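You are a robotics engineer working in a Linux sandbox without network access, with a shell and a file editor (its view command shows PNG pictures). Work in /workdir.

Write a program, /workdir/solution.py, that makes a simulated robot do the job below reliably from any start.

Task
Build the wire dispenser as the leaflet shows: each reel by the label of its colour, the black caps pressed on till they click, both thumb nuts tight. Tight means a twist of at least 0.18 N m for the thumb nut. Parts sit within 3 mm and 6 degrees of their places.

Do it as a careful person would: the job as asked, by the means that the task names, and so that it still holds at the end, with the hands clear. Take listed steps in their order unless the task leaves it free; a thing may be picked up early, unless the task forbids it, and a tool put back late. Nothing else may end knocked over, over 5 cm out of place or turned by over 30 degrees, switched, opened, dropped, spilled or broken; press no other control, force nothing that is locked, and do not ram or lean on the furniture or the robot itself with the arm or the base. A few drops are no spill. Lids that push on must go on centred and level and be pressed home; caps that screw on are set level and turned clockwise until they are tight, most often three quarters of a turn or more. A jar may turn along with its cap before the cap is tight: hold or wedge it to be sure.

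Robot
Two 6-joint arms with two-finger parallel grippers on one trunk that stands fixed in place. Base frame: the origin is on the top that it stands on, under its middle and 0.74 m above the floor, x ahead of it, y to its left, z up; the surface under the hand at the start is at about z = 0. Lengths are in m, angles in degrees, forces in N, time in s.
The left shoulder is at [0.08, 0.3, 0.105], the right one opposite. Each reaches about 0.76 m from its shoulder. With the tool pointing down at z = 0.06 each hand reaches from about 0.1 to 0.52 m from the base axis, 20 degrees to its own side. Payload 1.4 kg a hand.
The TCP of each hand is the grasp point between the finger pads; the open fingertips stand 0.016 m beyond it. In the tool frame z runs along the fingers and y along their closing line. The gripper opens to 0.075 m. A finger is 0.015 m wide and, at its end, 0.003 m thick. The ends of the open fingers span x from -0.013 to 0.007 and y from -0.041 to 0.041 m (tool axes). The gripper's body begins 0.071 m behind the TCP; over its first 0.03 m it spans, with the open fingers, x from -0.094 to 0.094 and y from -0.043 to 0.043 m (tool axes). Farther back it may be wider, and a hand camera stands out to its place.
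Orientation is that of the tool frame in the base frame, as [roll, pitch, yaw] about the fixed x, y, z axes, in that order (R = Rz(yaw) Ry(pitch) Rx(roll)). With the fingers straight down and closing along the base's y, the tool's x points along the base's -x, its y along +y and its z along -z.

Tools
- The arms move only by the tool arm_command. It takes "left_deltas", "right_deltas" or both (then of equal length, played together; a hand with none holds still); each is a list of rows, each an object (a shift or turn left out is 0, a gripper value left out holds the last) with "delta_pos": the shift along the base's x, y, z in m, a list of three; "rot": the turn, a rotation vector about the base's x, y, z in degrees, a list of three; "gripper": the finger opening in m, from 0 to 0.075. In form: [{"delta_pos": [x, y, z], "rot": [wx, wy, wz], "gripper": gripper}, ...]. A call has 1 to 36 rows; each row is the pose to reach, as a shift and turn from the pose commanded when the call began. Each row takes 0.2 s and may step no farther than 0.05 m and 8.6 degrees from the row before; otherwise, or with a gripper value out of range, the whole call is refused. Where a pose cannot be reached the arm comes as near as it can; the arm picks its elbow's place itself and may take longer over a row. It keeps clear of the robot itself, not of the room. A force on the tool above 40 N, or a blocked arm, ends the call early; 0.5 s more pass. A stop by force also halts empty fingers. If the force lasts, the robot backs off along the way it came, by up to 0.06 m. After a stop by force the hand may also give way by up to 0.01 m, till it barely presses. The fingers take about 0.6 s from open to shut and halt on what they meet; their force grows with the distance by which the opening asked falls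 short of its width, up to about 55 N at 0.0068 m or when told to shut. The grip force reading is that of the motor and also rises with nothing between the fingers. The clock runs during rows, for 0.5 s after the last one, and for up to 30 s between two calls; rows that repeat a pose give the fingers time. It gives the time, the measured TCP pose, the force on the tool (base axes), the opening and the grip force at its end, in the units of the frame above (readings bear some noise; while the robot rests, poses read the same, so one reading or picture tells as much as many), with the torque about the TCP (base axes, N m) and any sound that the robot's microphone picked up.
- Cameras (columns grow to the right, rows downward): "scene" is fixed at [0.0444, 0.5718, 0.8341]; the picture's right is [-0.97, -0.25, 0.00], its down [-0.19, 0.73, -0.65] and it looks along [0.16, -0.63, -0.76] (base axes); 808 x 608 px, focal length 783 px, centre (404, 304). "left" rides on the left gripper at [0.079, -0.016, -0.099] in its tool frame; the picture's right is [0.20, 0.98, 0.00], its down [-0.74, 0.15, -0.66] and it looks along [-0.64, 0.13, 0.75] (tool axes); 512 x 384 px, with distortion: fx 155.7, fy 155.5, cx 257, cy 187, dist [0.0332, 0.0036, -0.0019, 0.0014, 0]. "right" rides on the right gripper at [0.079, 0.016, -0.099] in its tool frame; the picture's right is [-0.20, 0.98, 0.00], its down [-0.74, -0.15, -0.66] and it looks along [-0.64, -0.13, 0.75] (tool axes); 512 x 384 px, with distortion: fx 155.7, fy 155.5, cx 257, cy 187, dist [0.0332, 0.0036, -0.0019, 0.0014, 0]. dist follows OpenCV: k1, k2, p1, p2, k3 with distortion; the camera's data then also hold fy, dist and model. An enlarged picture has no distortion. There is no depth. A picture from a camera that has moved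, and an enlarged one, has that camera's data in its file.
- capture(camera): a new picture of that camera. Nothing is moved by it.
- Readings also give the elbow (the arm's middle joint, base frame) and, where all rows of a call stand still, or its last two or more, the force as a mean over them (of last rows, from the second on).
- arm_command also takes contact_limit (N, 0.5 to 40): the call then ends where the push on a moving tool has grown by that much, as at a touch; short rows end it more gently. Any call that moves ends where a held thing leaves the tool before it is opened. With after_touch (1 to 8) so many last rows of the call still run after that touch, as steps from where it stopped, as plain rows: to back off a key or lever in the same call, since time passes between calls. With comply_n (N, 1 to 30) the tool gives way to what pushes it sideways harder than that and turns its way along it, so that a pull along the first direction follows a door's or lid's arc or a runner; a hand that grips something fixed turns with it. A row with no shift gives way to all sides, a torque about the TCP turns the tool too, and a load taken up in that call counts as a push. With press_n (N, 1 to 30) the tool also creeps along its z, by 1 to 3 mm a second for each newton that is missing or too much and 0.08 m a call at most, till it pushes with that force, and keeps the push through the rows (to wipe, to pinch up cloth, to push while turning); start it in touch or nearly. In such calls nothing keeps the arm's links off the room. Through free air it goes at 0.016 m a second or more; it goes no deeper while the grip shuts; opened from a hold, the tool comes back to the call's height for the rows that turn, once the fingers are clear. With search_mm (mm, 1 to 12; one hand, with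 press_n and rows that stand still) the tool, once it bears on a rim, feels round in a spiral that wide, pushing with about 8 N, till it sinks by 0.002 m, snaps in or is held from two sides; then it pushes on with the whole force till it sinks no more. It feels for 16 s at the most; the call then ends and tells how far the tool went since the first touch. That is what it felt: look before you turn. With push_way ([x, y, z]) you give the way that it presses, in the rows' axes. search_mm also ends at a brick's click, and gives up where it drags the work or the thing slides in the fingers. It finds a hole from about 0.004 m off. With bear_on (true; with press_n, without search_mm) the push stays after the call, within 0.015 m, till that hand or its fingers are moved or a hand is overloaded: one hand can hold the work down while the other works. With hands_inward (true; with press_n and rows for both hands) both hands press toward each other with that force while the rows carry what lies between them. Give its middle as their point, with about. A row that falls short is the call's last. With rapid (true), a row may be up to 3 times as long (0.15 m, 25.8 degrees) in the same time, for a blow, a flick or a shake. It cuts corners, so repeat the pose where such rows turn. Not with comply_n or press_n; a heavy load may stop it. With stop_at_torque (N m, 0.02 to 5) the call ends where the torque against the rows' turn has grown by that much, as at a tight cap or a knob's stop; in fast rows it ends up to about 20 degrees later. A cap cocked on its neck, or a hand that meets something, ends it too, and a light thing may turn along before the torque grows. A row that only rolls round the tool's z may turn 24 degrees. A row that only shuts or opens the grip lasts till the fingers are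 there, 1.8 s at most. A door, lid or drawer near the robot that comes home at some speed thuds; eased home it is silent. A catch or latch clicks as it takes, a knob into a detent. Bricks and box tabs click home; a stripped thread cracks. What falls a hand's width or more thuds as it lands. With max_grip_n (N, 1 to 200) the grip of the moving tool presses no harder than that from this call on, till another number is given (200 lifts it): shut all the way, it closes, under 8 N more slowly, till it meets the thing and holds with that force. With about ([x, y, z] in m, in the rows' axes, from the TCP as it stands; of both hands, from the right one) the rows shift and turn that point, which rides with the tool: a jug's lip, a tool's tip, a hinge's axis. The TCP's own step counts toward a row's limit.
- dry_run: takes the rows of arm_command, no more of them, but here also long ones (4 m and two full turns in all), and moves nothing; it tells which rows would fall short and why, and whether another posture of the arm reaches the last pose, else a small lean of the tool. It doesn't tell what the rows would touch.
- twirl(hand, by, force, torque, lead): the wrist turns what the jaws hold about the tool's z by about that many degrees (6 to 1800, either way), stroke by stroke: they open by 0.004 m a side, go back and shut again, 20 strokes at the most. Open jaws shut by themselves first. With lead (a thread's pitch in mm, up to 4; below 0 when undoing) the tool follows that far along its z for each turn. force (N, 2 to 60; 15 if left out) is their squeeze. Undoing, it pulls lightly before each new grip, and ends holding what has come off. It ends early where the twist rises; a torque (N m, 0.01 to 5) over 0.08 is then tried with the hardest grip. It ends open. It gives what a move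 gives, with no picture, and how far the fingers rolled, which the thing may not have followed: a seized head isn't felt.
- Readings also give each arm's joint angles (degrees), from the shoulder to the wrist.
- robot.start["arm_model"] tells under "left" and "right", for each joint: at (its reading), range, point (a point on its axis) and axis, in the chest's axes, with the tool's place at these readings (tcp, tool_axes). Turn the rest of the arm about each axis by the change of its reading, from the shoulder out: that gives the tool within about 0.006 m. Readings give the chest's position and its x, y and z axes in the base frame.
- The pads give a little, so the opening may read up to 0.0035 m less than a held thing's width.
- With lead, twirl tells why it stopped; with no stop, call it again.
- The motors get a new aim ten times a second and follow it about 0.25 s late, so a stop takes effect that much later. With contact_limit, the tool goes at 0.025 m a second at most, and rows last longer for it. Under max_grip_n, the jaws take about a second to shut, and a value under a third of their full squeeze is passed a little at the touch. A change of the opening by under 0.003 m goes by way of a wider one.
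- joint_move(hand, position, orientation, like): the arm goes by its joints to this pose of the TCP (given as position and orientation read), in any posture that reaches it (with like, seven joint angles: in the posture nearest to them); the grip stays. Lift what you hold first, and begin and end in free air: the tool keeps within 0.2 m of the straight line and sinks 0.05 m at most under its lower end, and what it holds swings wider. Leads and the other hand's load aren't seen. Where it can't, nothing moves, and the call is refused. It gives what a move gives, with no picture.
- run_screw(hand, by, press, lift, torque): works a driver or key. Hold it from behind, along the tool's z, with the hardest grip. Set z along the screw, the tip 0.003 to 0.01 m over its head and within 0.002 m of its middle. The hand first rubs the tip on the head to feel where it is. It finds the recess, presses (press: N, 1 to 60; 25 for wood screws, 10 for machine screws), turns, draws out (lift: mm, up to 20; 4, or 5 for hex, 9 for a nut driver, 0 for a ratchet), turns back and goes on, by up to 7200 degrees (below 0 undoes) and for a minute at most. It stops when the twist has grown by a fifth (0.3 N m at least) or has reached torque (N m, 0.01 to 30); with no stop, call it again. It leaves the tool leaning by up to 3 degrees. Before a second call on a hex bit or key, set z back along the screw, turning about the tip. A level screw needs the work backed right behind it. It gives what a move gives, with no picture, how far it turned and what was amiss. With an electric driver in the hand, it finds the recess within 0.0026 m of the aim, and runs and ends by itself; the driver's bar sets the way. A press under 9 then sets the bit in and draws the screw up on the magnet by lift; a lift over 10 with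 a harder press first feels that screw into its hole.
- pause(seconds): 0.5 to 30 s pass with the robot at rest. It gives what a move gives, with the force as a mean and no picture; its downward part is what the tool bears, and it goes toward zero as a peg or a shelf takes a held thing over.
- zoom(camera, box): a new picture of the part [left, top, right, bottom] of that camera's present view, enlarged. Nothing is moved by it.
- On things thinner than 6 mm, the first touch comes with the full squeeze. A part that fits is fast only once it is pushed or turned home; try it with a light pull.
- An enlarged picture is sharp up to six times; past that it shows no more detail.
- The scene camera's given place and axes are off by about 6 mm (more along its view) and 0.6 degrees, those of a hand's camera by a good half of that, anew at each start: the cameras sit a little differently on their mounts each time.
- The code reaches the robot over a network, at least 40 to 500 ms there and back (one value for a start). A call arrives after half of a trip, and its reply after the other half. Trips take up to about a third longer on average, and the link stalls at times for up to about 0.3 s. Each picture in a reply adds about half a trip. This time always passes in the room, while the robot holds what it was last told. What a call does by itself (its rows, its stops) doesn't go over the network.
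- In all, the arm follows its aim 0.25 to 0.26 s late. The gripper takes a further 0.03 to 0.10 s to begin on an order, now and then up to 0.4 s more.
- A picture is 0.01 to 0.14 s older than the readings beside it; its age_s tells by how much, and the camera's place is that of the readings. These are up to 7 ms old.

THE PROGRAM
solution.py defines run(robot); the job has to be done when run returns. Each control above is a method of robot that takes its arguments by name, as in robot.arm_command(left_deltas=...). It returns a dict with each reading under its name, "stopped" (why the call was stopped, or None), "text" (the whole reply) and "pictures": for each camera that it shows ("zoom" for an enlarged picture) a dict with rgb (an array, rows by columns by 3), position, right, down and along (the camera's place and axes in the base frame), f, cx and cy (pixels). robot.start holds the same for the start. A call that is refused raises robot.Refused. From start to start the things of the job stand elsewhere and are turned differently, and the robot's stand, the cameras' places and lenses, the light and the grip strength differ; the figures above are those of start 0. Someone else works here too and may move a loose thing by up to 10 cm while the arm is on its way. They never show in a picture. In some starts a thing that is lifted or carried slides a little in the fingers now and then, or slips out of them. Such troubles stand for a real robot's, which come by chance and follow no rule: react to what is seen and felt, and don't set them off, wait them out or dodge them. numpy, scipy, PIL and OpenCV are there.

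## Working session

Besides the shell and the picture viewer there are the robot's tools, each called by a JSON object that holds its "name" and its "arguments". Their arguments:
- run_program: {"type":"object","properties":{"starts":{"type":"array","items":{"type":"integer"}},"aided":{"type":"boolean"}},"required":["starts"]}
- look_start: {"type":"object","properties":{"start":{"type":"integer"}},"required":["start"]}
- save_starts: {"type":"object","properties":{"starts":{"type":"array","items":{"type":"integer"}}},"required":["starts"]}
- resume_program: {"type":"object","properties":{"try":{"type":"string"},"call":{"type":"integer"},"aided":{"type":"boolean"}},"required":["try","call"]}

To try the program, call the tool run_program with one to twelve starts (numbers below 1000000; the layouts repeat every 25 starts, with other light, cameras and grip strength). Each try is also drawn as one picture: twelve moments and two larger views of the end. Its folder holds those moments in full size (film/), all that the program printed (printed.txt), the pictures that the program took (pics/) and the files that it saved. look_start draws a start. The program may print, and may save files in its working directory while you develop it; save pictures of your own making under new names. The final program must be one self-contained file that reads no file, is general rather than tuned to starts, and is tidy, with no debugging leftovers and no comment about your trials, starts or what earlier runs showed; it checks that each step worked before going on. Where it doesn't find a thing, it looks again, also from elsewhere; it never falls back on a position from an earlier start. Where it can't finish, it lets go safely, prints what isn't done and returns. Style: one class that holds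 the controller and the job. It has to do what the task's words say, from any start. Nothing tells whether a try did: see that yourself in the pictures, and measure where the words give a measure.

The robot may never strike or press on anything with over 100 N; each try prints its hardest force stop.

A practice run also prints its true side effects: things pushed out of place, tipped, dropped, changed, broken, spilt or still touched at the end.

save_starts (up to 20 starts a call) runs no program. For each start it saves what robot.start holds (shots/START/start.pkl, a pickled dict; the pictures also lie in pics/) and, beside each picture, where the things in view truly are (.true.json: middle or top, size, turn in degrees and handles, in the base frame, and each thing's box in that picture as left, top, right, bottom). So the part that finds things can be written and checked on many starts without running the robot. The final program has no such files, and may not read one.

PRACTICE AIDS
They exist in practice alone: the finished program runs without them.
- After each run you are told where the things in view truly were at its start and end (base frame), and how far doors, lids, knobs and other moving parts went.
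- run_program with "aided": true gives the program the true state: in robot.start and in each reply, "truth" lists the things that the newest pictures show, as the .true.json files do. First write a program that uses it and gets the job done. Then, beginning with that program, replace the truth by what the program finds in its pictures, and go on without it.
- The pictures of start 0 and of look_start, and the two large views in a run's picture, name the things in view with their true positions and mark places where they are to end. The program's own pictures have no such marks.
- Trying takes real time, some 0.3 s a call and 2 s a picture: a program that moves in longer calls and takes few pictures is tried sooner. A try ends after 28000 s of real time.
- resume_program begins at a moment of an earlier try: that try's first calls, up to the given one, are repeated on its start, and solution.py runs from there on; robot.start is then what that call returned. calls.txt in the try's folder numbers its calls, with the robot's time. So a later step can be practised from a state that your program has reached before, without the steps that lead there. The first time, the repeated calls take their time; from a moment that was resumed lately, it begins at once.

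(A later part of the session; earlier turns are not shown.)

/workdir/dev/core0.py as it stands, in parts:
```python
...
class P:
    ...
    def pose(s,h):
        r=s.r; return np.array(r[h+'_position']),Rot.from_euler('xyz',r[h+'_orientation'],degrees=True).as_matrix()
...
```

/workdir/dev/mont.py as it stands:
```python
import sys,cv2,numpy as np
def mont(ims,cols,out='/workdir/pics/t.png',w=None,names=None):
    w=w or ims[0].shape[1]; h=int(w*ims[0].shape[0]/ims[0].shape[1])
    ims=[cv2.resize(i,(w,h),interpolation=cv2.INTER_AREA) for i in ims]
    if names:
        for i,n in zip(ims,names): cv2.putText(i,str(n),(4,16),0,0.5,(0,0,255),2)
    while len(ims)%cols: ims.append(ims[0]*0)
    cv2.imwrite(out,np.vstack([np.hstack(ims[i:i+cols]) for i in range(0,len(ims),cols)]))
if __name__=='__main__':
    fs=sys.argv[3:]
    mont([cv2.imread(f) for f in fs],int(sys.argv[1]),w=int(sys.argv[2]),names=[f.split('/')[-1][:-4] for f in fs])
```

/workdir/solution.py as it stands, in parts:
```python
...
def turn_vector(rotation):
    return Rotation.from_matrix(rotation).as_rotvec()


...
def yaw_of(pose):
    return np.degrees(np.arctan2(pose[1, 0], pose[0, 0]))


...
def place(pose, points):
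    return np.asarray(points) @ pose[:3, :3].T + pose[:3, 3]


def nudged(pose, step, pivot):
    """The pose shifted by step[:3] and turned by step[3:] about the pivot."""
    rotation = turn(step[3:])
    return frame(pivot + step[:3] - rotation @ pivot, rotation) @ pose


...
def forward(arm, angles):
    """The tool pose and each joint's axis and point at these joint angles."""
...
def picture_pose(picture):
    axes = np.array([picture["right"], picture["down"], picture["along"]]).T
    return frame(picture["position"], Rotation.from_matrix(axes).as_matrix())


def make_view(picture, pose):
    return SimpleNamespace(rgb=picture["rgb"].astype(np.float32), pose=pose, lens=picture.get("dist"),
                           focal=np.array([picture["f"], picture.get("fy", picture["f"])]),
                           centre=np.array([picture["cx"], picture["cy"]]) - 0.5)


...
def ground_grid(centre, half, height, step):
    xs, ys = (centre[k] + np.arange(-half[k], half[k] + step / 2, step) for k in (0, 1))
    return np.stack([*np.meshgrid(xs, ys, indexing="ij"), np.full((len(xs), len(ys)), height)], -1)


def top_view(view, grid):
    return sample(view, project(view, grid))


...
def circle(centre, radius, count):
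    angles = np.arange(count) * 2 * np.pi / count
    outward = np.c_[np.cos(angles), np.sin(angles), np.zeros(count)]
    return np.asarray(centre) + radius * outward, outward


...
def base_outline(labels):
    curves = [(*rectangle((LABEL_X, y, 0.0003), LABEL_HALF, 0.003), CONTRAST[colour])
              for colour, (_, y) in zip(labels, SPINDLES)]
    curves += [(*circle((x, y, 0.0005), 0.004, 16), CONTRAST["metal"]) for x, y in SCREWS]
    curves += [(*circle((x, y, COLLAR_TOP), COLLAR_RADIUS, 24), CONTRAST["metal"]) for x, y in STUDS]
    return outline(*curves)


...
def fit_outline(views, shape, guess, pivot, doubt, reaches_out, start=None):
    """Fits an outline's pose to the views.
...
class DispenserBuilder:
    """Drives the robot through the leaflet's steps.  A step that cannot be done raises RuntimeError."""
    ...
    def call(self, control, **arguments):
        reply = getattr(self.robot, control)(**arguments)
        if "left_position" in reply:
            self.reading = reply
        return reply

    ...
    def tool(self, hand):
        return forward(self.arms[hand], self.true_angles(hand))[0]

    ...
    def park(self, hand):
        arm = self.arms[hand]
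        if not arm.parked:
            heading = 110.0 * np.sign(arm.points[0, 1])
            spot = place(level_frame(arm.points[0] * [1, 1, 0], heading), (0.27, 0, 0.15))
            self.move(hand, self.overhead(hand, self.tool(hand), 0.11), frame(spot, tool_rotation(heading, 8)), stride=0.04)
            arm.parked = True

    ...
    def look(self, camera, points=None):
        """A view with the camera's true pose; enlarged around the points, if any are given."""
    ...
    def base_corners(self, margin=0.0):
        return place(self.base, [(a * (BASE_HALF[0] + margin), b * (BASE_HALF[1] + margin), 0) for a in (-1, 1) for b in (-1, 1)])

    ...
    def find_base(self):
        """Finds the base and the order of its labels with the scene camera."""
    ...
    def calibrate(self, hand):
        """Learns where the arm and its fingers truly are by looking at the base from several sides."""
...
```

```bash
cd /workdir && for n in 1 7 8 21; do echo == $n; grep -v "None stops so far" runs/007_start$n/printed.txt | grep -v '^\.\.\.' | cut -c1-220 | awk '!(/out of reach/ && c++>3)'; done
```

```text
== 1
base 0.43241891264915466 ('blue', 'green', 'red') 262 [0.37536227 0.01915093 0.01499993] -0.14659421622163124
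sight left True 236 95 [0.3  0.33 0.3  2.96 3.48 1.51] [-2.7 16.7  1.9] [ 1.49  2.94 -0.83]
sight left True 242 80 [0.45 0.23 0.29 2.33 4.83 1.13] [ 2.  -0.1  0.2] [-0.22  0.72 -0.01]
sight left True 237 91 [0.3  0.4  0.38 2.82 3.24 2.11] [-3.2 -3.6  1.9] [ 0.37 -0.23 -0.12]
tips left [ 0.7  1.7 -4.8]
sight left True 242 80 [0.33 0.34 0.32 2.67 3.54 2.06] [-0.1 -0.  -1.5] [-0.32 -0.08  0.01]
sight left True 181 47 [0.61 0.57 1.77 4.66 7.8  3.71] [-3.3  0.5 -1.7] [ 0.11  0.55 -0.33]
sight left True 234 87 [0.29 0.49 0.53 2.23 2.8  1.95] [-2.  -1.9  0.7] [ 0.41  0.09 -0.13]
sight left True 254 92 [0.39 0.2  0.38 1.94 3.83 1.05] [ 2.2  2.6 -0.4] [0.19 0.6  0.04]
calibrated left [ 0.52 -0.74  0.74 -3.21  0.93  1.09] [-0.07 -0.02 -0.06] [0.3845 0.0229 0.016 ] -0.29638554371327835
sight right True 234 101 [0.26 0.27 0.34 2.62 3.47 1.38] [-7.5 -0.8 14. ] [ 0.82 -3.1  -1.17]
sight right True 254 92 [0.28 0.32 0.28 2.59 3.13 1.64] [-4.7  6.8  0.6] [ 0.35 -0.35  0.02]
sight right True 228 66 [0.52 0.27 0.37 3.   5.84 1.19] [ 6.7 -2.6  0.4] [ 0.59  0.59 -0.13]
tips right [ 3.4 -1.6 -7.6]
sight right True 246 84 [0.27 0.24 0.26 2.23 3.26 1.46] [-0.1  2.3 -0.4] [ 0.51  0.16 -0.14]
sight right True 209 58 [0.4  0.33 0.85 2.62 5.03 1.74] [-1.8 -2.3 -0.3] [-0.33  0.29  0.3 ]
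sight right True 244 82 [0.49 0.25 0.47 2.34 4.77 1.16] [ 2.3 -2.6 -0.2] [-0.14  0.37 -0.01]
sight right True 248 104 [0.27 0.41 0.41 2.27 2.62 1.74] [-2.9  3.1  1. ] [-0.33  0.17  0.23]
calibrated right [-2.24  0.8   0.11  2.39 -1.7  -1.58] [-0.12 -0.37  0.04] [0.3746 0.0097 0.0165] -2.0526578033290273
roller right at grasp [-0.3 -0.2 -1. ] [-0.1, 0.0, -1.5]
 width 0.02 29.2 [ 0.1  0.2 -0.6]
 width 0.02 29.6
cap right at grasp [1.1 0.6 1.1] [2.7, 1.2, 0.1]
 width 0.0 0.0 [0.6 0.5 1.3]
 width 0.0 0.2
nut right at grasp [ 0.1  0.1 -0.5] [-1.8, 0.9, -0.4]
 width 0.0001 3.5 [ 1.2  1.  -0.6]
 width 0.0001 3.6
  #135 t=256.6 arm_command: None left hand out of reach, approached as far as the arm can: row 11 (row 11: the arm would meet the robot's body; short by 0.005 m and 0.0 degrees)
  #136 t=257.6 arm_command: None left hand out of reach, approached as far as the arm can: row 1 (row 1: the arm would meet the robot's body; short by 0.023 m and 0.0 degrees)
  #137 t=258.6 arm_command: None left hand out of reach, approached as far as the arm can: row 1 (row 1: the arm would meet the robot's body; short by 0.023 m and 0.0 degrees)
  #138 t=259.6 arm_command: None left hand out of reach, approached as far as the arm can: row 1 (row 1: the arm would meet the robot's body; short by 0.022 m and 0.0 degrees)
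washer left at grasp [-2.6 -2.3 54.9] [0.1, -0.5, 2.3]
 width 0.0 0.1 [-2.6 -2.6 55. ]
 width 0.0 0.0
reel left at grasp [ 2.3 -0.1 10.5] [-0.3, -0.8, 2.7]
 width 0.0 38.3 [1.3 2.3 9.8]
 width 0.0 38.3
== 7
base 0.42534327507019043 ('blue', 'green', 'red') 247 [ 0.38206042 -0.17074506  0.01500005] 0.21937773146966258
sight left True 205 54 [0.58 0.56 1.02 2.71 6.04 1.96] [-14.4 -23.3  15.2] [-3.66 -0.62  0.04]
sight left True 252 90 [0.38 0.27 0.48 2.05 3.37 1.11] [ 2.9  1.6 -0.6] [0.12 0.17 0.06]
sight left True 252 105 [0.41 0.36 0.5  2.24 2.6  1.97] [-2.2 -4.5  2.8] [-0.48 -0.55 -0.22]
tips left [-0.2 -1.1 -1.8]
sight left True 251 91 [0.27 0.21 0.28 2.   2.96 1.29] [ 4.  -1.7  1.3] [ 0.03 -0.05  0.26]
sight left True 217 55 [0.63 0.57 1.12 2.2  4.75 1.57] [-0.9  1.4  1. ] [0.22 0.29 0.01]
sight left True 223 95 [0.48 0.51 0.58 2.27 2.54 2.08] [-3.1 -2.8  1.7] [ 0.05  0.14 -0.15]
sight left True 166 88 [0.57 0.34 0.62 2.62 4.47 1.82] [ 2.4  2.6 -1.1] [0.39 0.6  0.11]
calibrated left [-0.47  1.13 -1.09  3.73  1.22 -0.22] [-0.49 -0.25 -0.11] [ 0.3688 -0.1734  0.0159] 0.7347682670829294
sight right True 252 102 [0.3  0.41 0.33 2.82 3.16 1.88] [ 10.2 -12.2  -2.1] [-2.24  1.17  0.98]
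sight right True 232 100 [0.3  0.28 0.41 2.7  3.71 1.49] [-1.  -3.2  1.2] [-0.27  0.03  0.08]
sight right True 265 103 [0.38 0.22 0.38 2.34 3.97 1.13] [-0.4  2.9 -0.5] [-0.2  -0.02 -0.19]
tips right [-4.9 -0.5  0.9]
sight right True 254 92 [0.3  0.36 0.26 2.73 3.13 2.16] [ 0.3  0.8 -1.6] [ 0.33 -0.06  0.11]
sight right True 164 55 [0.57 0.83 0.93 4.82 3.95 3.87] [-2.2 -1.5 -1.1] [-0.26  0.45  0.21]
sight right True 271 109 [0.34 0.24 0.5  2.04 3.25 1.1 ] [ 1.7 -2.4 -0.7] [-0.1   0.09 -0.12]
sight right True 239 82 [0.31 0.35 0.65 2.47 3.72 1.69] [-1.2  1.7  0.8] [-0.11  0.08  0.07]
calibrated right [ 1.11 -1.29  1.39 -2.02 -1.48  1.72] [-0.1  -0.06 -0.24] [ 0.3742 -0.1721  0.0153] 1.5159860435656425
  #70 t=130.2 arm_command: stopped in row 1 (right hand): the force on the tool passed its limit at 48 N (the readings are from after the stop); the commanded pose is now the measured one stops so far: 1, the hardest at 
  #72 t=132.2 arm_command: stopped in row 1 (right hand): the force on the tool passed its limit at 44 N (the readings are from after the stop); the commanded pose is now the measured one stops so far: 2, the hardest at 
roller right at grasp [-4.3  5.6  6.2] [-0.5, -5.1, 30.9]
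 width 0.0073 40.2 [-2.1 13.7  6.8]
  #76 t=137.5 arm_command: stopped in row 4 (right hand): the held thing left the tool; the commanded pose is now the measured one stops so far: 2, the hardest at 48 N | stopped in row 4 (right hand): the held thing left
 width 0.0 0.2
cap right at grasp [ 0.3  0.2 -0.6] [-4.3, 0.3, -0.4]
 width 0.0208 26.6 [ 1.8 -0.1 -0.2]
 width 0.0208 26.4
nut right at grasp [ 0.9 -1.  -0.3] [-1.8, 1.3, -1.5]
 width 0.0241 27.2 [ 0.9 -1.6  0.7]
 width 0.0241 26.7
washer right at grasp [-0.2  0.5  0.2] [-0.8, -0.4, 1.4]
 width 0.0371 26.6 [ 1.   0.8 -0.5]
 width 0.0371 27.0
reel left at grasp [-0.7  0.8 -0. ] [-6.2, 3.9, 20.7]
 width 0.0546 26.8 [ 5.4 -6.   1. ]
 width 0.0546 26.9
== 8
base 0.7099109292030334 ('blue', 'green', 'red') 226 [ 0.38100573 -0.09555455  0.01500004] 0.2262587754129839
sight left True 251 89 [0.29 0.25 0.44 2.24 3.46 1.3 ] [-5.3 24.5 -0.6] [1.01 1.59 1.2 ]
sight left True 256 94 [0.39 0.2  0.32 2.1  4.17 1.11] [-1.1 -0.6  1.2] [-0.39  0.2  -0.09]
sight left True 238 94 [0.32 0.47 0.36 2.86 3.02 2.42] [-0.5 -0.8  1.5] [-0.2  -0.13 -0.16]
tips left [-1.7 -1.4 -0.1]
sight left True 247 85 [0.3  0.26 0.28 2.37 3.43 1.51] [ 0.3 -0.8 -0.3] [-0.42  0.12  0.12]
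sight left True 226 70 [0.37 0.31 0.85 2.16 4.24 1.5 ] [-2.4  1.6 -1.7] [ 0.37  0.29 -0.24]
sight left True 226 90 [0.29 0.43 0.5  1.93 2.64 1.84] [-3.3 -0.7 -0.4] [ 0.39  0.22 -0.12]
sight left True 256 94 [0.42 0.22 0.44 2.06 4.   1.1 ] [ 2.4  1.6 -1.2] [0.31 0.38 0.07]
calibrated left [ 0.51 -0.25  0.56 -1.93  0.87 -0.58] [ 0.35 -0.12  0.37] [ 0.38   -0.0777  0.0158] -0.09224247655261134
sight right True 234 107 [0.31 0.34 0.32 2.9  3.55 1.49] [-3.9 -2.   0.5] [ 1.22 -0.56 -2.67]
sight right True 246 91 [0.28 0.3  0.34 2.68 3.39 1.55] [-2.3  2.1  0.7] [ 0.05 -0.21  0.13]
sight right True 244 82 [0.46 0.23 0.37 2.6  4.91 1.09] [0.8 1.7 0.2] [ 0.04  0.31 -0.  ]
tips right [-0.3 -1.4  2.2]
sight right True 239 77 [0.31 0.27 0.29 2.48 3.48 1.77] [-0.2  1.9 -0.3] [0.29 0.12 0.03]
sight right True 187 67 [0.46 0.44 0.86 3.64 3.84 2.44] [-0.7 -3.3 -1.3] [-0.32  0.44  0.01]
sight right True 260 98 [0.4  0.2  0.41 2.05 3.81 0.98] [ 0.9 -2.9 -0.5] [-0.26  0.21 -0.03]
sight right True 240 90 [0.3  0.37 0.59 2.51 3.52 1.74] [-1.7  2.1  0.3] [-0.14  0.19  0.12]
calibrated right [-0.86 -0.11  0.78  0.48  0.29 -2.56] [ 0.07 -0.2  -0.05] [ 0.3726 -0.0879  0.0154] -0.9910484810057515
roller right at grasp [-0.4 -0.4  0.1] [-1.0, -0.4, 2.0]
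 width 0.0224 27.7 [-0.4 -0.3 -0.5]
 width 0.0224 27.5
  #87 t=153.2 arm_command: stopped in row 1 (right hand): the force on the tool passed its limit at 47 N (the readings are from after the stop); the commanded pose is now the measured one stops so far: 1, the hardest at 
  #88 t=154.5 arm_command: stopped in row 1 (right hand): the force on the tool passed its limit at 41 N (the readings are from after the stop); the commanded pose is now the measured one stops so far: 2, the hardest at 
  #90 t=156.5 arm_command: stopped in row 1 (right hand): the force on the tool passed its limit at 54 N (the readings are from after the stop); the commanded pose is now the measured one stops so far: 3, the hardest at 
cap right at grasp [-7.3 -1.6  3.9] [-5.4, -6.5, 36.0]
  #93 t=159.5 arm_command: stopped in row 1 (right hand): the force on the tool passed its limit at 40 N (the readings are from after the stop); the commanded pose is now the measured one stops so far: 4, the hardest at 
 width 0.0127 8.2 [-7.1  8.4  7.3]
 width 0.0147 0.1
  #100 t=172.1 arm_command: stopped in row 1 (right hand): the force on the tool passed its limit at 45 N (the readings are from after the stop); the commanded pose is now the measured one stops so far: 5, the hardest at
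  #102 t=173.9 arm_command: stopped in row 1 (right hand): the force on the tool passed its limit at 53 N (the readings are from after the stop); the commanded pose is now the measured one stops so far: 6, the hardest at
  #104 t=175.8 arm_command: stopped in row 1 (right hand): the force on the tool passed its limit at 48 N (the readings are from after the stop); the commanded pose is now the measured one stops so far: 7, the hardest at
nut right at grasp [-0.   0.4 -0.5] [1.3, -0.3, 0.8]
 width 0.0239 28.4 [ 0.9  0.7 -1. ]
 width 0.0239 27.1
  #132 t=234.5 arm_command: None left hand out of reach, approached as far as the arm can: row 19 (row 19: the arm would meet the robot's body; short by 0.014 m and 0.0 degrees) | stops so far: 7, the hardest at 54 N
  #133 t=235.4 arm_command: None left hand out of reach, approached as far as the arm can: row 1 (row 1: the arm would meet the robot's body; short by 0.017 m and 0.0 degrees) | stops so far: 7, the hardest at 54 N
  #134 t=236.3 arm_command: None left hand out of reach, approached as far as the arm can: row 1 (row 1: the arm would meet the robot's body; short by 0.016 m and 0.0 degrees) | stops so far: 7, the hardest at 54 N
  #135 t=237.2 arm_command: None left hand out of reach, approached as far as the arm can: row 1 (row 1: the arm would meet the robot's body; short by 0.017 m and 0.0 degrees) | stops so far: 7, the hardest at 54 N
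washer left at grasp [-2.4 -1.1 65.5] [-0.2, 0.9, 0.0]
 width 0.0 0.0 [-2.4 -0.9 65.4]
 width 0.0 0.0
reel left at grasp [ 0.2 -0.  -0.3] [-0.1, 1.0, 2.1]
 width 0.0543 29.3 [-0.  -1.9 -0.1]
 width 0.0543 28.5
== 21
base 0.7208005785942078 ('blue', 'green', 'red') 268 [0.39041239 0.02489853 0.01500007] -0.16350140891642098
sight left True 231 104 [0.36 0.35 0.4  3.19 4.06 1.45] [-12.2  -9.1  -5.3] [-0.5   0.3  -1.81]
sight left True 246 84 [0.47 0.24 0.39 2.53 4.97 1.14] [-3.2 -2.3  0.7] [-0.14  0.24  0.09]
sight left True 248 94 [0.3  0.32 0.38 2.62 3.49 1.8 ] [4.3 2.6 1.6] [-0.03  0.11 -0.1 ]
tips left [-5.1  0.4  7.8]
sight left True 243 81 [0.33 0.26 0.31 2.58 3.67 1.72] [ 0.8  0.6 -1.1] [-0.21 -0.04  0.16]
sight left True 185 64 [0.49 0.38 0.94 3.73 4.44 2.34] [-3.3 -0.3 -1.7] [-0.    0.66 -0.36]
sight left True 269 107 [0.28 0.36 0.45 2.33 3.04 1.68] [-1.9 -1.7  0. ] [ 0.21  0.21 -0.17]
sight left True 251 89 [0.39 0.22 0.48 2.04 3.65 1.04] [ 1.3  2.  -0.2] [0.14 0.65 0.05]
calibrated left [ 0.06 -0.47  1.   -0.49  0.72  2.4 ] [-0.13 -0.08  0.02] [0.3743 0.0221 0.0157] 0.4095401186880666
sight right True 241 95 [0.33 0.31 0.38 3.04 4.14 1.6 ] [ 1.9 -9.8  7.7] [ 0.24 -0.42 -1.9 ]
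sight right True 253 91 [0.31 0.37 0.32 2.83 3.49 1.86] [-6.3  4.1  0. ] [ 0.13 -0.18  0.11]
sight right True 231 69 [0.55 0.28 0.42 3.19 6.22 1.24] [5.4 0.9 0.2] [-0.14  1.53 -0.05]
tips right [ 2.9 -3.6 -4. ]
sight right True 239 77 [0.32 0.27 0.33 2.57 3.73 1.76] [-0.3  1.7 -0.7] [ 0.35 -0.05 -0.01]
sight right True 196 52 [0.56 0.41 1.21 3.64 6.35 2.54] [-2.  -1.2 -1.5] [-0.23  0.19  0.24]
sight right True 249 87 [0.47 0.24 0.5  2.42 4.52 1.15] [ 1.8 -2.3 -1. ] [-0.31  0.35 -0.07]
sight right True 259 108 [0.3  0.4  0.48 2.25 3.03 1.79] [-2.2  1.5  0.6] [-0.27  0.14  0.14]
calibrated right [ 0.02  0.27  0.37 -0.07 -0.49 -1.43] [ 0.16 -0.35 -0.16] [0.3725 0.0187 0.0161] 0.18352721905771643
roller right at grasp [-0.1 -0.4  0.1] [-0.9, 0.7, 1.5]
 width 0.022 28.0 [ 0.5  0.1 -1.4]
 width 0.022 28.3
cap right at grasp [ 0.   0.1 -0.1] [-0.7, 0.7, 1.8]
 width 0.0211 27.0 [ 1.2 -0.2 -0.1]
 width 0.0211 27.3
nut right at grasp [-1.1 -0.3 -0.9] [5.8, -0.3, -0.4]
 width 0.0245 28.5 [-1.8  0.2 -0.7]
 width 0.0245 28.3
washer left at grasp [ 0.2  0.1 -0.2] [1.0, -0.4, -0.1]
 width 0.0371 28.7 [-0.9  0.4 -1.1]
 width 0.0371 29.2
reel left at grasp [-0.2 -0.5  0.2] [0.8, -0.2, 0.7]
 width 0.0534 28.8 [ 0.1 -0.1 -0.3]
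 width 0.0534 28.1
```

View /workdir/runs/007_start8/film.png

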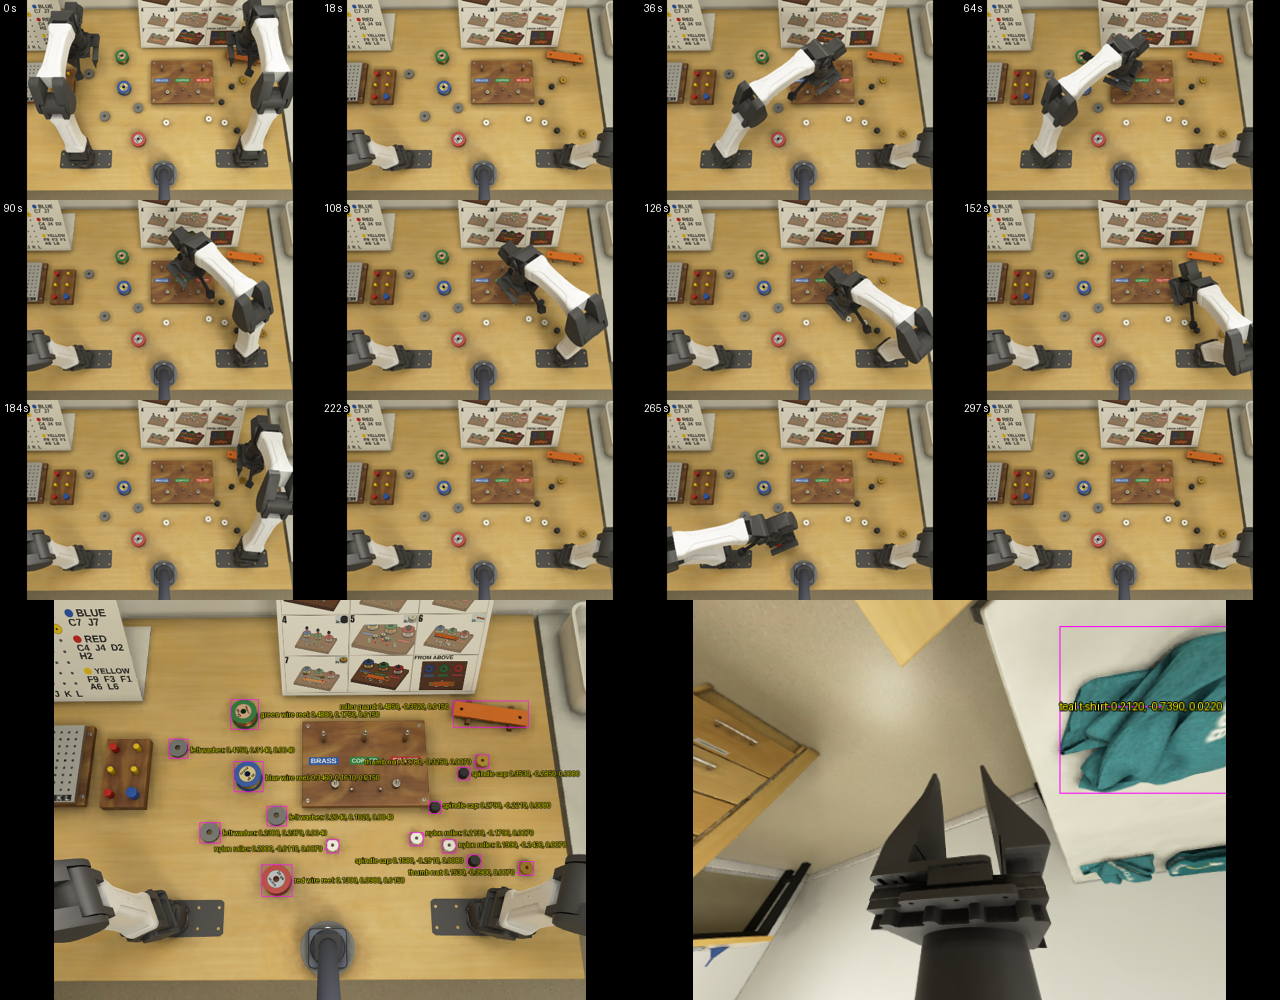

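```bash
cd /workdir && cat > dev/replay.py <<'E'
import pickle,sys,glob,cv2,numpy as np
sys.path.insert(0,'/workdir')
np.set_printoptions(suppress=True,linewidth=200)
def load(run):
    st,L,N=pickle.load(open(f'/workdir/runs/{run}/log.pkl','rb'))
    fs=sorted(glob.glob(f'/workdir/runs/{run}/pics/*.png'),key=lambda f:int(f.split('/')[-1].split('_')[0]))
    fs=[f for f in fs if int(f.split('/')[-1].split('_')[0])>0]
    k=0
    for c,a,r in L:
        for p in r['pictures'].values(): p['file']=fs[k] if k<len(fs) else None; k+=1
    return st,L,N
def rgb(p):
    p=dict(p); p['rgb']=cv2.imread(p['file'])[...,::-1].copy(); return p
class Replay:
    def __init__(s,run): s.start,s.L,s.N=load(run); s.i=0
    def __getattr__(s,name):
        def f(**k):
            c,a,r=s.L[s.i]; s.i+=1
            assert c==name,(s.i,c,name)
            r=dict(r); r['pictures']={n:rgb(p) for n,p in r['pictures'].items()}; return r
        return f
E
ls runs/007_start21/pics | head -20; python3 - <<'E'
import sys; sys.path.insert(0,'/workdir/dev')
from replay import *
from mont import mont
for n in (21,):
    st,L,N=load(f'007_start{n}')
    print(sum(len(r['pictures']) for c,a,r in L), len(glob.glob(f'/workdir/runs/007_start{n}/pics/*.png')))
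    ims=[];nm=[]
    for x in N[1:]:
        p=list(L[x['call']-1][2]['pictures'].values())[0]; ims.append(cv2.imread(p['file'])); nm.append(x['what']+' '+x['name'])
    mont(ims,5,w=384,names=nm)
E
```

```text
000_left.json
000_left.png
000_right.json
000_right.png
000_scene.json
000_scene.png
007_scene.json
007_scene.png
008_zoom.json
008_zoom.png
009_scene.json
009_scene.png
010_zoom.json
010_zoom.png
011_zoom.json
011_zoom.png
012_zoom.json
012_zoom.png
013_zoom.json
013_zoom.png
60 63
```

View /workdir/pics/t.png

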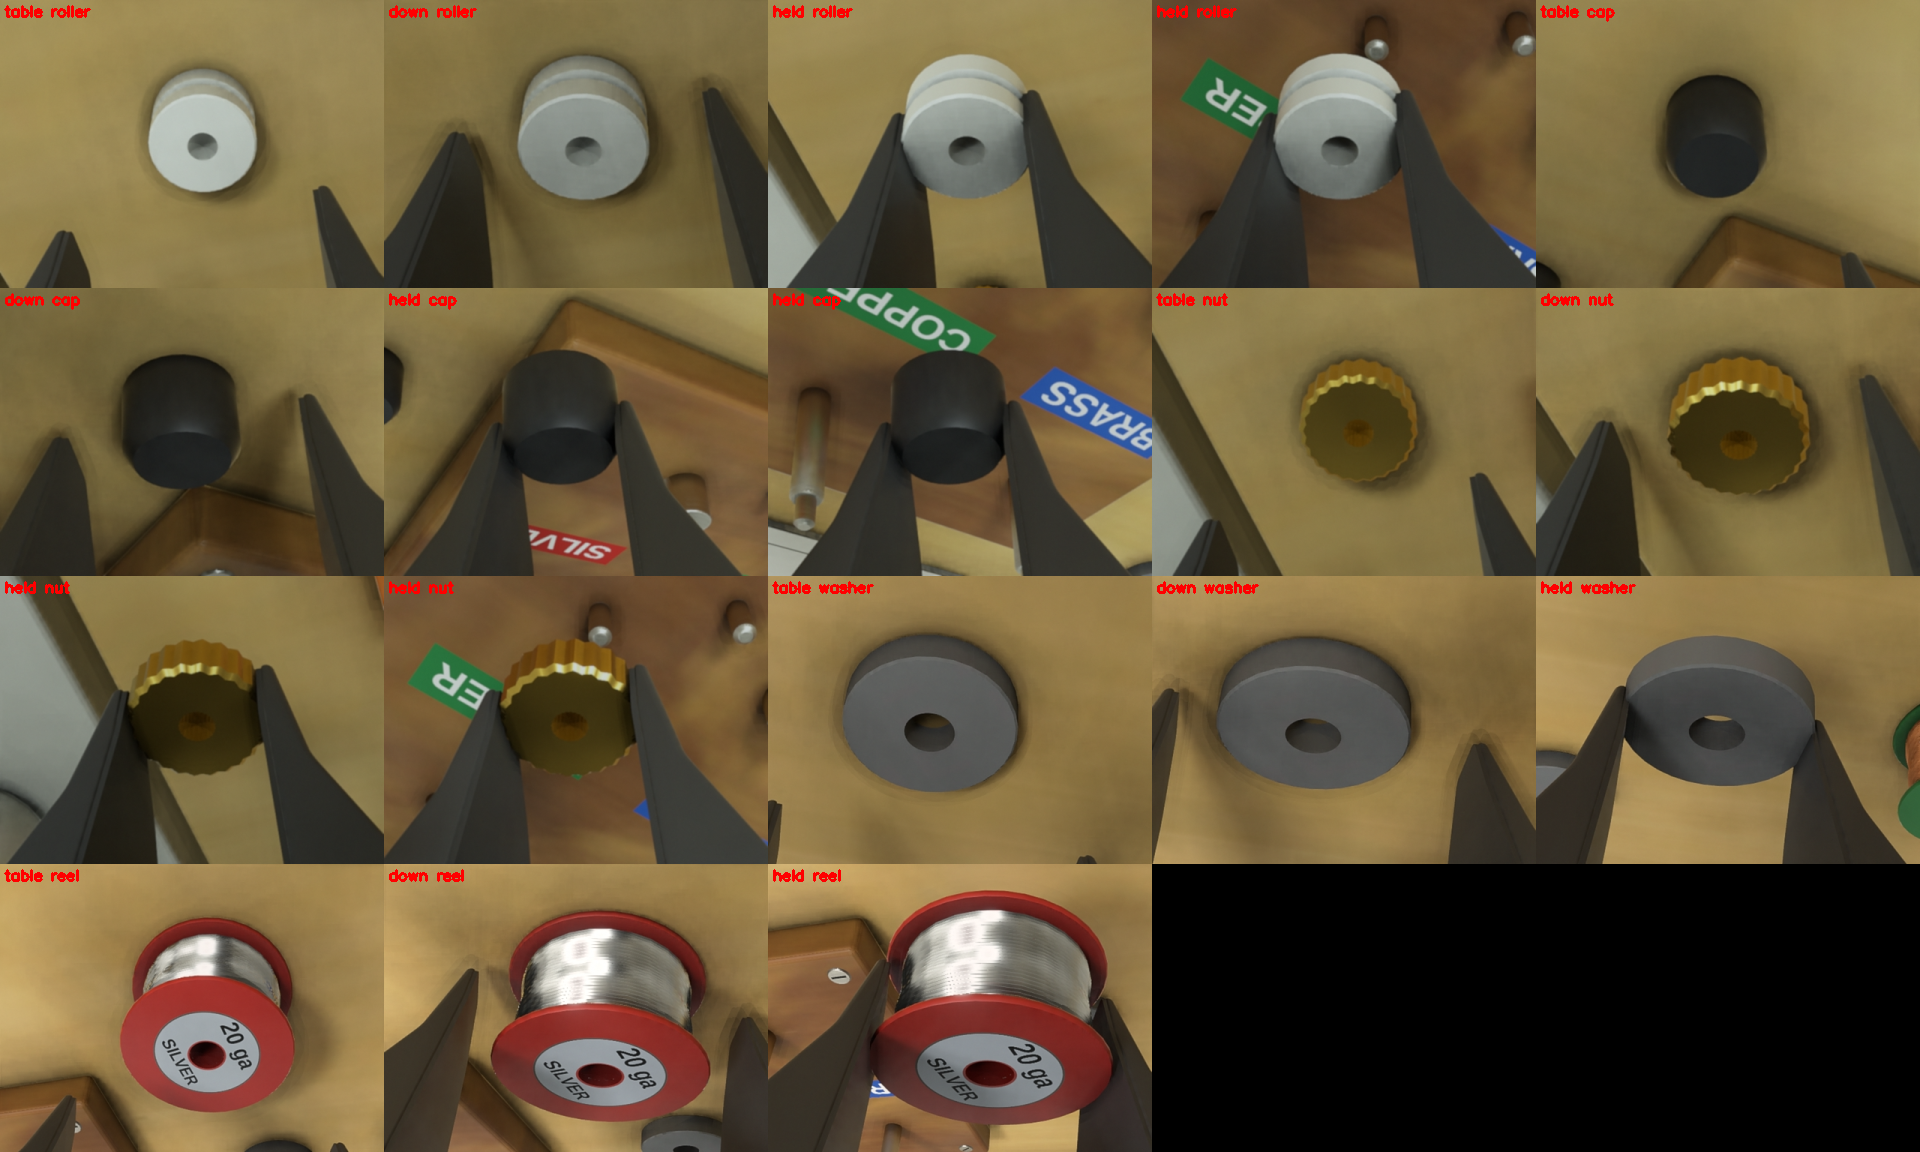

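```bash
cd /workdir && cat > dev/t10.py <<'E'
import sys; sys.path.insert(0,'/workdir/dev')
from replay import *
import solution as S, io, contextlib
out={}
for n in (1,7,8,21):
    r=Replay(f'007_start{n}'); S.DispenserBuilder.call=S._call
    s=S.DispenserBuilder(r)
    tips=[]; ft=S.find_fingertips
    def f(v,o):
        t=ft(v,o); tips.append(t); return t
    S.find_fingertips=f
    with contextlib.redirect_stdout(io.StringIO()):
        for h in S.HANDS: s.park(h)
        s.find_base(); s.call('capture',camera='scene')
        for i in range(5): s.look('scene',s.base_corners())
        for h in ('left','right'): s.calibrate(h)
    S.find_fingertips=ft
    out[n]=(s.arms,s.sightings,s.base,s.base_guess,dict(zip(('left','right'),tips)))
pickle.dump(out,open('dev/sight007.pkl','wb'))
E
time python3 dev/t10.py; cat > dev/t11.py <<'E'
import sys; sys.path.insert(0,'/workdir/dev')
from replay import *
import solution as S
from scipy.optimize import least_squares
out=pickle.load(open('dev/sight007.pkl','rb'))
for n,(arms,sg,base,guess,tips) in out.items():
    def unpack(x):
        B=S.nudged(base,np.r_[x[:3],0,0,x[3]],base[:3,3])
        return B,{h:(x[4+12*i:10+12*i],S.nudged(arms[h].given_mount,x[10+12*i:16+12*i],arms[h].given_mount[:3,3])) for i,h in enumerate(S.HANDS)}
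    def errs(x):
        B,A=unpack(x); E=[]
        for g in sg:
            o,m=A[g.hand]; tool=S.forward(arms[g.hand],g.angles+o)[0]; tip=S.place(tool,S.FINGERTIP)
            gap=B@g.camera@np.linalg.inv(tool@m); E.append(np.r_[S.place(gap,tip)-tip,S.turn_vector(gap[:3,:3])])
        return np.array(E)
    doubt=np.r_[.015,.015,.001,.02,np.tile([.03]*6+[.005]*3+[.006]*3,2)]
    def res(x): return np.r_[np.concatenate([np.linalg.cholesky(g.weight).T@e for g,e in zip(sg,errs(x))]),x/doubt]
    r=least_squares(res,np.zeros(28),x_scale=doubt); x=r.x; B,A=unpack(x); E=errs(x)
    sd=np.sqrt(np.diag(np.linalg.inv(r.jac.T@r.jac)))
    print(n,B[:3,3].round(4),round(S.yaw_of(B),2),'rms',(E[:,:3].std(0)*1e3).round(2),np.degrees(E[:,3:].std(0)).round(2), 'sd base',sd[:4].round(4))
    for i,h in enumerate(S.HANDS): print('  ',h,np.degrees(A[h][0]).round(2),(x[10+12*i:13+12*i]*1e3).round(1),(sd[10+12*i:13+12*i]*1e3).round(1),np.degrees(x[13+12*i:16+12*i]).round(2),'tip',(S.place(A[h][1],tips[h])*1e3).round(1))
    print((E*[1e3,1e3,1e3,57,57,57]).round(1).T)
E
python3 dev/t11.py
```

```text
1 [0.3815 0.0096 0.018 ] -2.02 rms [0.62 0.3  0.6 ] [0.17 0.22 0.13] sd base [0.0011 0.0015 0.0009 0.0037]
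   right [-2.82  1.08  0.59  1.38 -1.69 -2.05] [-6.9  0.5  2.4] [0.5 0.8 1.3] [-0.15 -0.14 -0.1 ] tip [ 3.2 -0.7 10.7]
   left [ 2.07  0.15  0.23 -3.79  0.89  0.96] [-4.2 -1.7 -0.1] [0.5 0.8 1.4] [-0.11  0.15 -0.01] tip [ 3.8  0.2 11.2]
[[-0.9 -0.6  0.  -0.   0.2  0.7 -0.3 -1.  -0.3 -1.3  0.2  0.2  0.3  0.9]
 [-0.1 -0.1  0.6 -0.6 -0.  -0.  -0.2  0.3 -0.3  0.4 -0.1  0.1  0.1 -0.3]
 [ 0.3  0.2 -1.2 -0.6  0.6 -0.3  0.4  1.  -0.5  0.  -0.7 -0.3  0.5 -0.6]
 [ 0.   0.2 -0.   0.3 -0.1 -0.1 -0.1 -0.   0.1 -0.4 -0.3  0.1  0.2  0. ]
 [ 0.1 -0.3  0.1  0.2 -0.4 -0.1 -0.3 -0.1  0.2 -0.4  0.2 -0.3 -0.2 -0.2]
 [-0.1 -0.1  0.  -0.1  0.3  0.1 -0.  -0.  -0.   0.1  0.2 -0.2  0.  -0.2]]
7 [ 0.3799 -0.1734  0.0163] 1.62 rms [0.52 0.24 0.49] [0.11 0.17 0.11] sd base [0.0014 0.0016 0.0009 0.0037]
   right [ 0.55 -0.52  1.39 -2.86 -1.47  0.81] [ 2.6  0.3 -5.2] [0.5 0.9 1.4] [-0.14  0.01  0.03] tip [ 4.7 -0.  11.7]
   left [-1.45  1.62 -0.42  2.26  1.18 -0.21] [-3.5  0.1 -3.8] [0.5 0.8 2.2] [-0.56 -0.04  0.01] tip [ 3.2  0.2 10.2]
[[ 0.  -0.4  1.1 -1.  -0.4  0.3  0.4 -0.7 -0.1 -0.3  0.2  0.5  0.1  0.3]
 [ 0.5 -0.1  0.3  0.3 -0.  -0.2 -0.3  0.1  0.   0.   0.2 -0.3 -0.1 -0.4]
 [ 0.5  0.6 -0.4 -0.3 -0.5 -0.9  0.6 -0.1 -0.6 -0.   0.  -0.2  0.6 -0.5]
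 [-0.2  0.2  0.   0.2 -0.1  0.  -0.2 -0.   0.2 -0.1 -0.   0.1  0.1 -0. ]
 [ 0.1 -0.1  0.2  0.1 -0.1 -0.2 -0.2  0.   0.   0.1  0.3 -0.4 -0.1 -0. ]
 [ 0.  -0.1  0.2 -0.2 -0.   0.1 -0.1  0.  -0.1  0.1 -0.  -0.2  0.1 -0. ]]
8 [ 0.3777 -0.0891  0.0163] -0.95 rms [0.49 0.4  0.51] [0.18 0.18 0.09] sd base [0.0012 0.0018 0.0009 0.0039]
   right [-1.4   0.38  1.2  -0.51  0.28 -3.06] [-1.7  0.8 -7.4] [0.5 0.8 1.3] [ 0.04 -0.11 -0.13] tip [ 4.7 -0.6 10.7]
   left [ 1.46  1.01 -0.27 -2.57  0.85 -0.84] [-1.1  1.  -5.7] [0.5 0.8 1.3] [0.28 0.03 0.02] tip [ 4.2 -1.  10.4]
[[-0.8  0.1  0.3 -0.4  0.1  0.7 -0.3 -1.  -0.  -0.1  0.6 -0.3  0.3  0.4]
 [ 0.2 -0.1  0.5 -0.6  0.4 -0.2 -0.5  0.6 -0.4 -0.2 -0.4  0.5  0.3 -0.4]
 [ 0.6 -0.  -1.  -0.9  0.3 -0.1  0.7  0.5 -0.4 -0.  -0.6 -0.1  0.3 -0.3]
 [-0.   0.1  0.1  0.4 -0.2 -0.2 -0.1 -0.2  0.1 -0.2 -0.   0.1  0.2 -0. ]
 [ 0.  -0.1  0.2  0.1 -0.2 -0.2 -0.1  0.1  0.1  0.1  0.3 -0.4 -0.2 -0.1]
 [-0.1 -0.   0.1 -0.1  0.2  0.1 -0.   0.1 -0.   0.   0.   0.   0.  -0.1]]
21 [0.3775 0.0192 0.0171] 0.21 rms [0.66 0.33 0.54] [0.16 0.28 0.13] sd base [0.0011 0.0014 0.0009 0.0037]
   right [-0.39  0.63  0.7  -0.93 -0.52 -1.92] [-5.1  3.7 -0.4] [0.5 0.8 1.3] [ 0.2  -0.19 -0.12] tip [ 4.4 -0.2 11.3]
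   left [ 0.05  0.1   0.7  -0.92  0.67  2.09] [  2.6  -1.1 -11.4] [0.5 0.9 1.4] [-0.18  0.07 -0.08] tip [ 4.7 -0.1 12.5]
[[-0.7 -0.5  0.1 -0.5  0.1  0.6 -0.  -1.   0.3 -1.8  0.5  0.5  0.   0.4]
 [-0.1  0.1  0.6 -0.7  0.1  0.  -0.3  0.4 -0.1  0.3 -0.3 -0.4  0.3  0. ]
 [ 0.4  0.5 -1.1 -0.5  0.6 -0.1  0.4  0.2 -0.4  0.2 -0.5  0.7  0.8 -0.5]
 [ 0.   0.1 -0.   0.3 -0.   0.  -0.1 -0.2  0.1 -0.3 -0.2  0.1  0.2  0. ]
 [ 0.1 -0.2  0.2  0.2 -0.4 -0.2 -0.3  0.2  0.1 -0.8  0.3 -0.2 -0.2 -0.2]
 [-0.  -0.1  0.1 -0.2  0.3  0.2 -0.   0.  -0.1  0.   0.1 -0.2  0.1 -0.1]]
real	0m16.099s
user	0m15.579s
sys	0m0.607s
```

```bash
cd /workdir && python3 - <<'E'
import sys; sys.path.insert(0,'/workdir/dev')
from replay import *
from mont import mont
ims=[]
for n in (8,7):
    st,L,N=load(f'007_start{n}')
    P=[(c,a,list(r['pictures'].values())[0]) for c,a,r in L if r['pictures']]
    ims+=[cv2.imread(P[i][2]['file']) for i in (4,6)]
    ims+=[cv2.imread(P[i][2]['file']) for i in (33,)]
mont(ims,3,w=640)
E
```

```text
(no output)
```

View /workdir/pics/t.png

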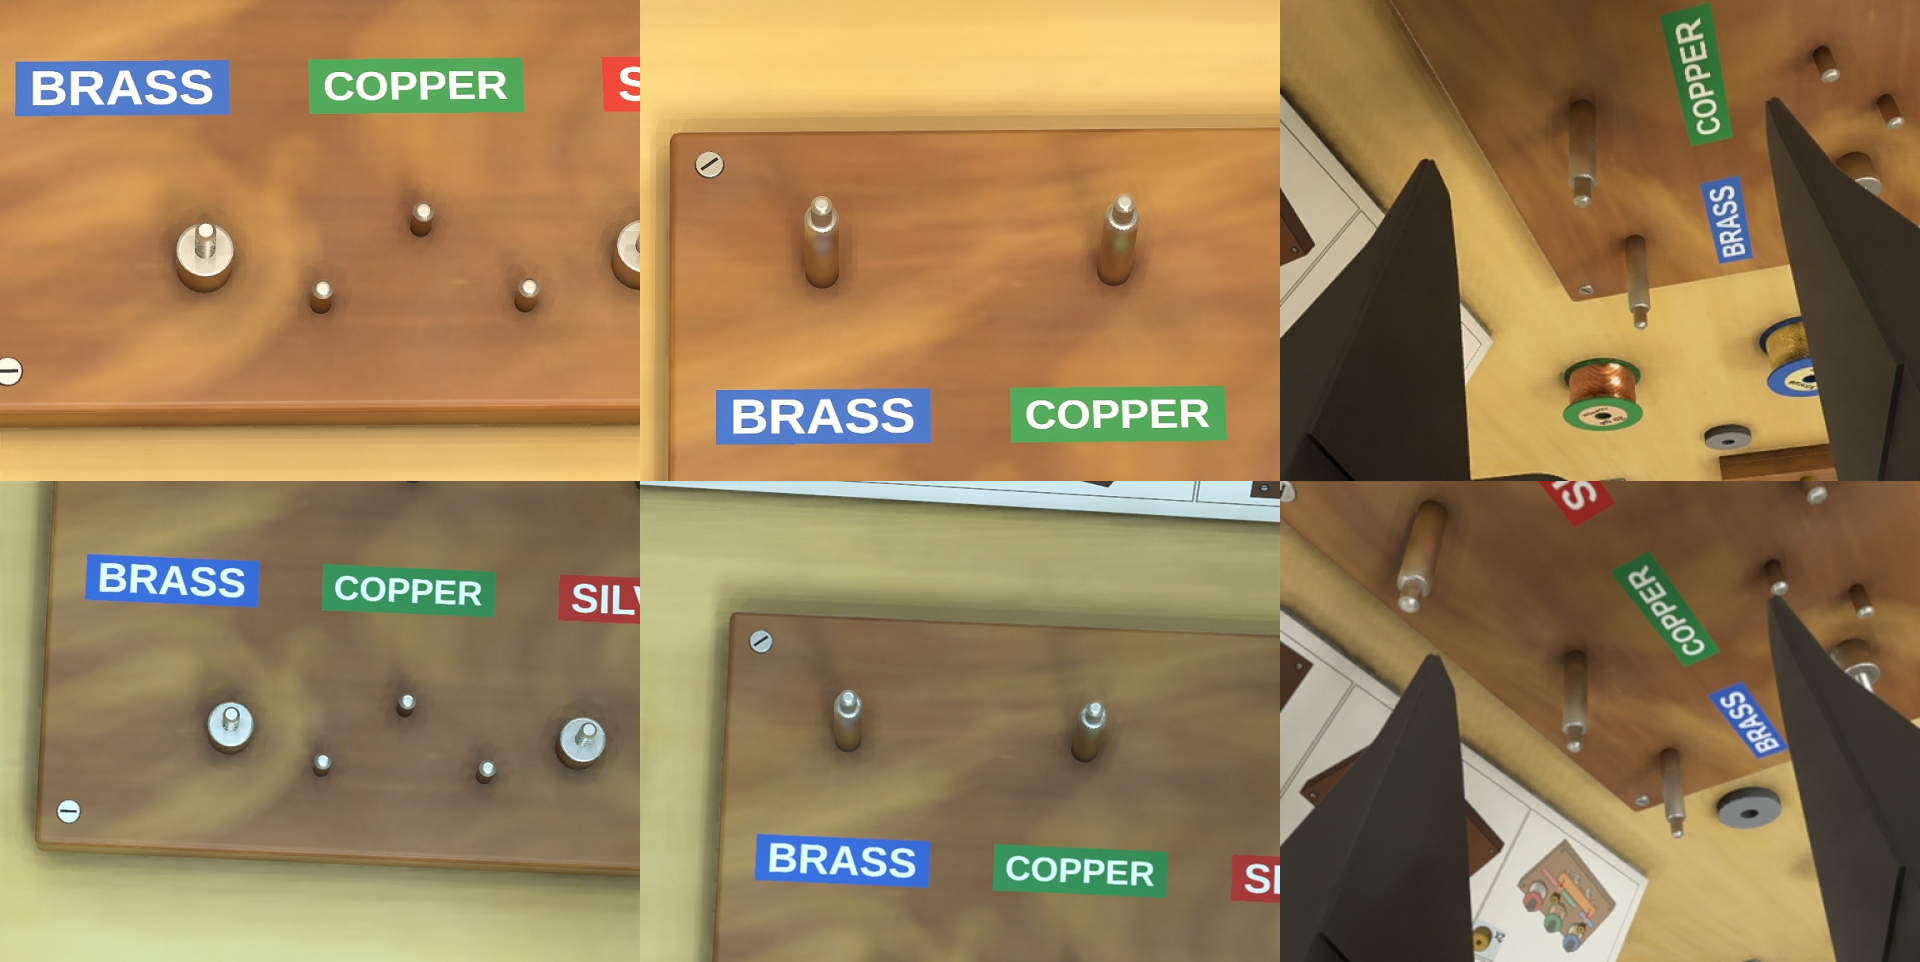

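```bash
cd /workdir && cat > dev/t12.py <<'E'
import sys; sys.path.insert(0,'/workdir/dev')
from replay import *
import solution as S, io, contextlib
from types import SimpleNamespace as NS
out=pickle.load(open('dev/sight007.pkl','rb'))
groups=[]
shape=S.base_outline(('blue','green','red'))
for n,(arms,sg,base,guess,tips) in out.items():
    st,L,N=load(f'007_start{n}')
    P=[(c,a,list(r['pictures'].values())[0]) for c,a,r in L if r['pictures']]
    cam=S.picture_pose(st['pictures']['scene'])
    vs=[S.make_view(rgb(P[i][2]),cam) for i in (3,4,5,6,7)]
    f=S.fit_outline(vs,shape,guess,guess[:3,3],[.01]*3+[.02]*3,(.002,.001,.0007,.0005))
    print(n,cam[:3,3],f.on_edge.sum(),f.pose[:3,3],np.sqrt(np.diag(f.covariance)).round(5))
    for v in vs: v.pose=np.linalg.inv(f.pose)@cam
    groups.append(NS(kind='scene',n=n,views=vs))
    k=0
    for i in range(8,len(P)-1):
        if P[i][0]=='capture' and P[i][1]['camera']!='scene':
            groups.append(NS(kind='hand',n=n,views=[S.make_view(rgb(P[i+1][2]),sg[k].camera)],sighting=sg[k])); k+=1
for g in groups:
    for v in g.views: v.rgb=v.rgb.astype(np.uint8)
pickle.dump(groups,open('/tmp/groups.pkl','wb'))
E
python3 dev/t12.py; cat > dev/t13.py <<'E'
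import sys; sys.path.insert(0,'/workdir/dev')
from replay import *
import solution as S
from mont import mont
groups=pickle.load(open('/tmp/groups.pkl','rb'))
# mean rectified patches round each feature, on planes of different height
feats={'pin0':(-.041,0,.0145),'pin1':(-.064,.0293,.0145),'pin2':(-.064,-.0293,.0145),'stud':(-.052,.062,.031),'sp0':(.049,.085,.047),'sp1':(.049,0,.047),'sp2':(.049,-.085,.047)}
ims=[]
for g in [g for g in groups if g.kind=='scene']+[groups[i] for i in (2,4,9,11)]:
    for nme,c in feats.items():
        grid=S.ground_grid(c,(.008,.008),c[2],.0001)[::-1,::-1]
        best=None
        for v in g.views[::-1]:
            v.rgb=v.rgb.astype(np.float32); t=S.top_view(v,grid)
            if best is None or np.isfinite(t).all() and not np.isfinite(best).all(): best=t
        im=np.nan_to_num(best)[...,::-1].astype(np.uint8).copy()
        cv2.circle(im,(80,80),1,(0,0,255),-1); cv2.circle(im,(80,80),30,(0,255,0),1); ims.append(im)
mont(ims,7)
E
python3 dev/t13.py
```

```text
1 [-0.4224 -1.1572  1.2515] 270 [0.37706512 0.0216502  0.01229377] [0.00048 0.00073 0.00076 0.0007  0.00085 0.00046]
7 [ 0.091  -0.1025  1.0758] 274 [ 0.38114053 -0.17049785  0.01841359] [0.00012 0.00004 0.00043 0.00204 0.00222 0.00053]
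8 [-0.0433 -0.0007  1.0824] 273 [ 0.3790947  -0.09523045  0.01986146] [0.00017 0.00005 0.00043 0.00153 0.00171 0.00056]
21 [ 0.0471 -0.0407  1.0371] 274 [0.38982523 0.02478021 0.01678152] [0.00017 0.00005 0.0005  0.00189 0.00208 0.00058]
```

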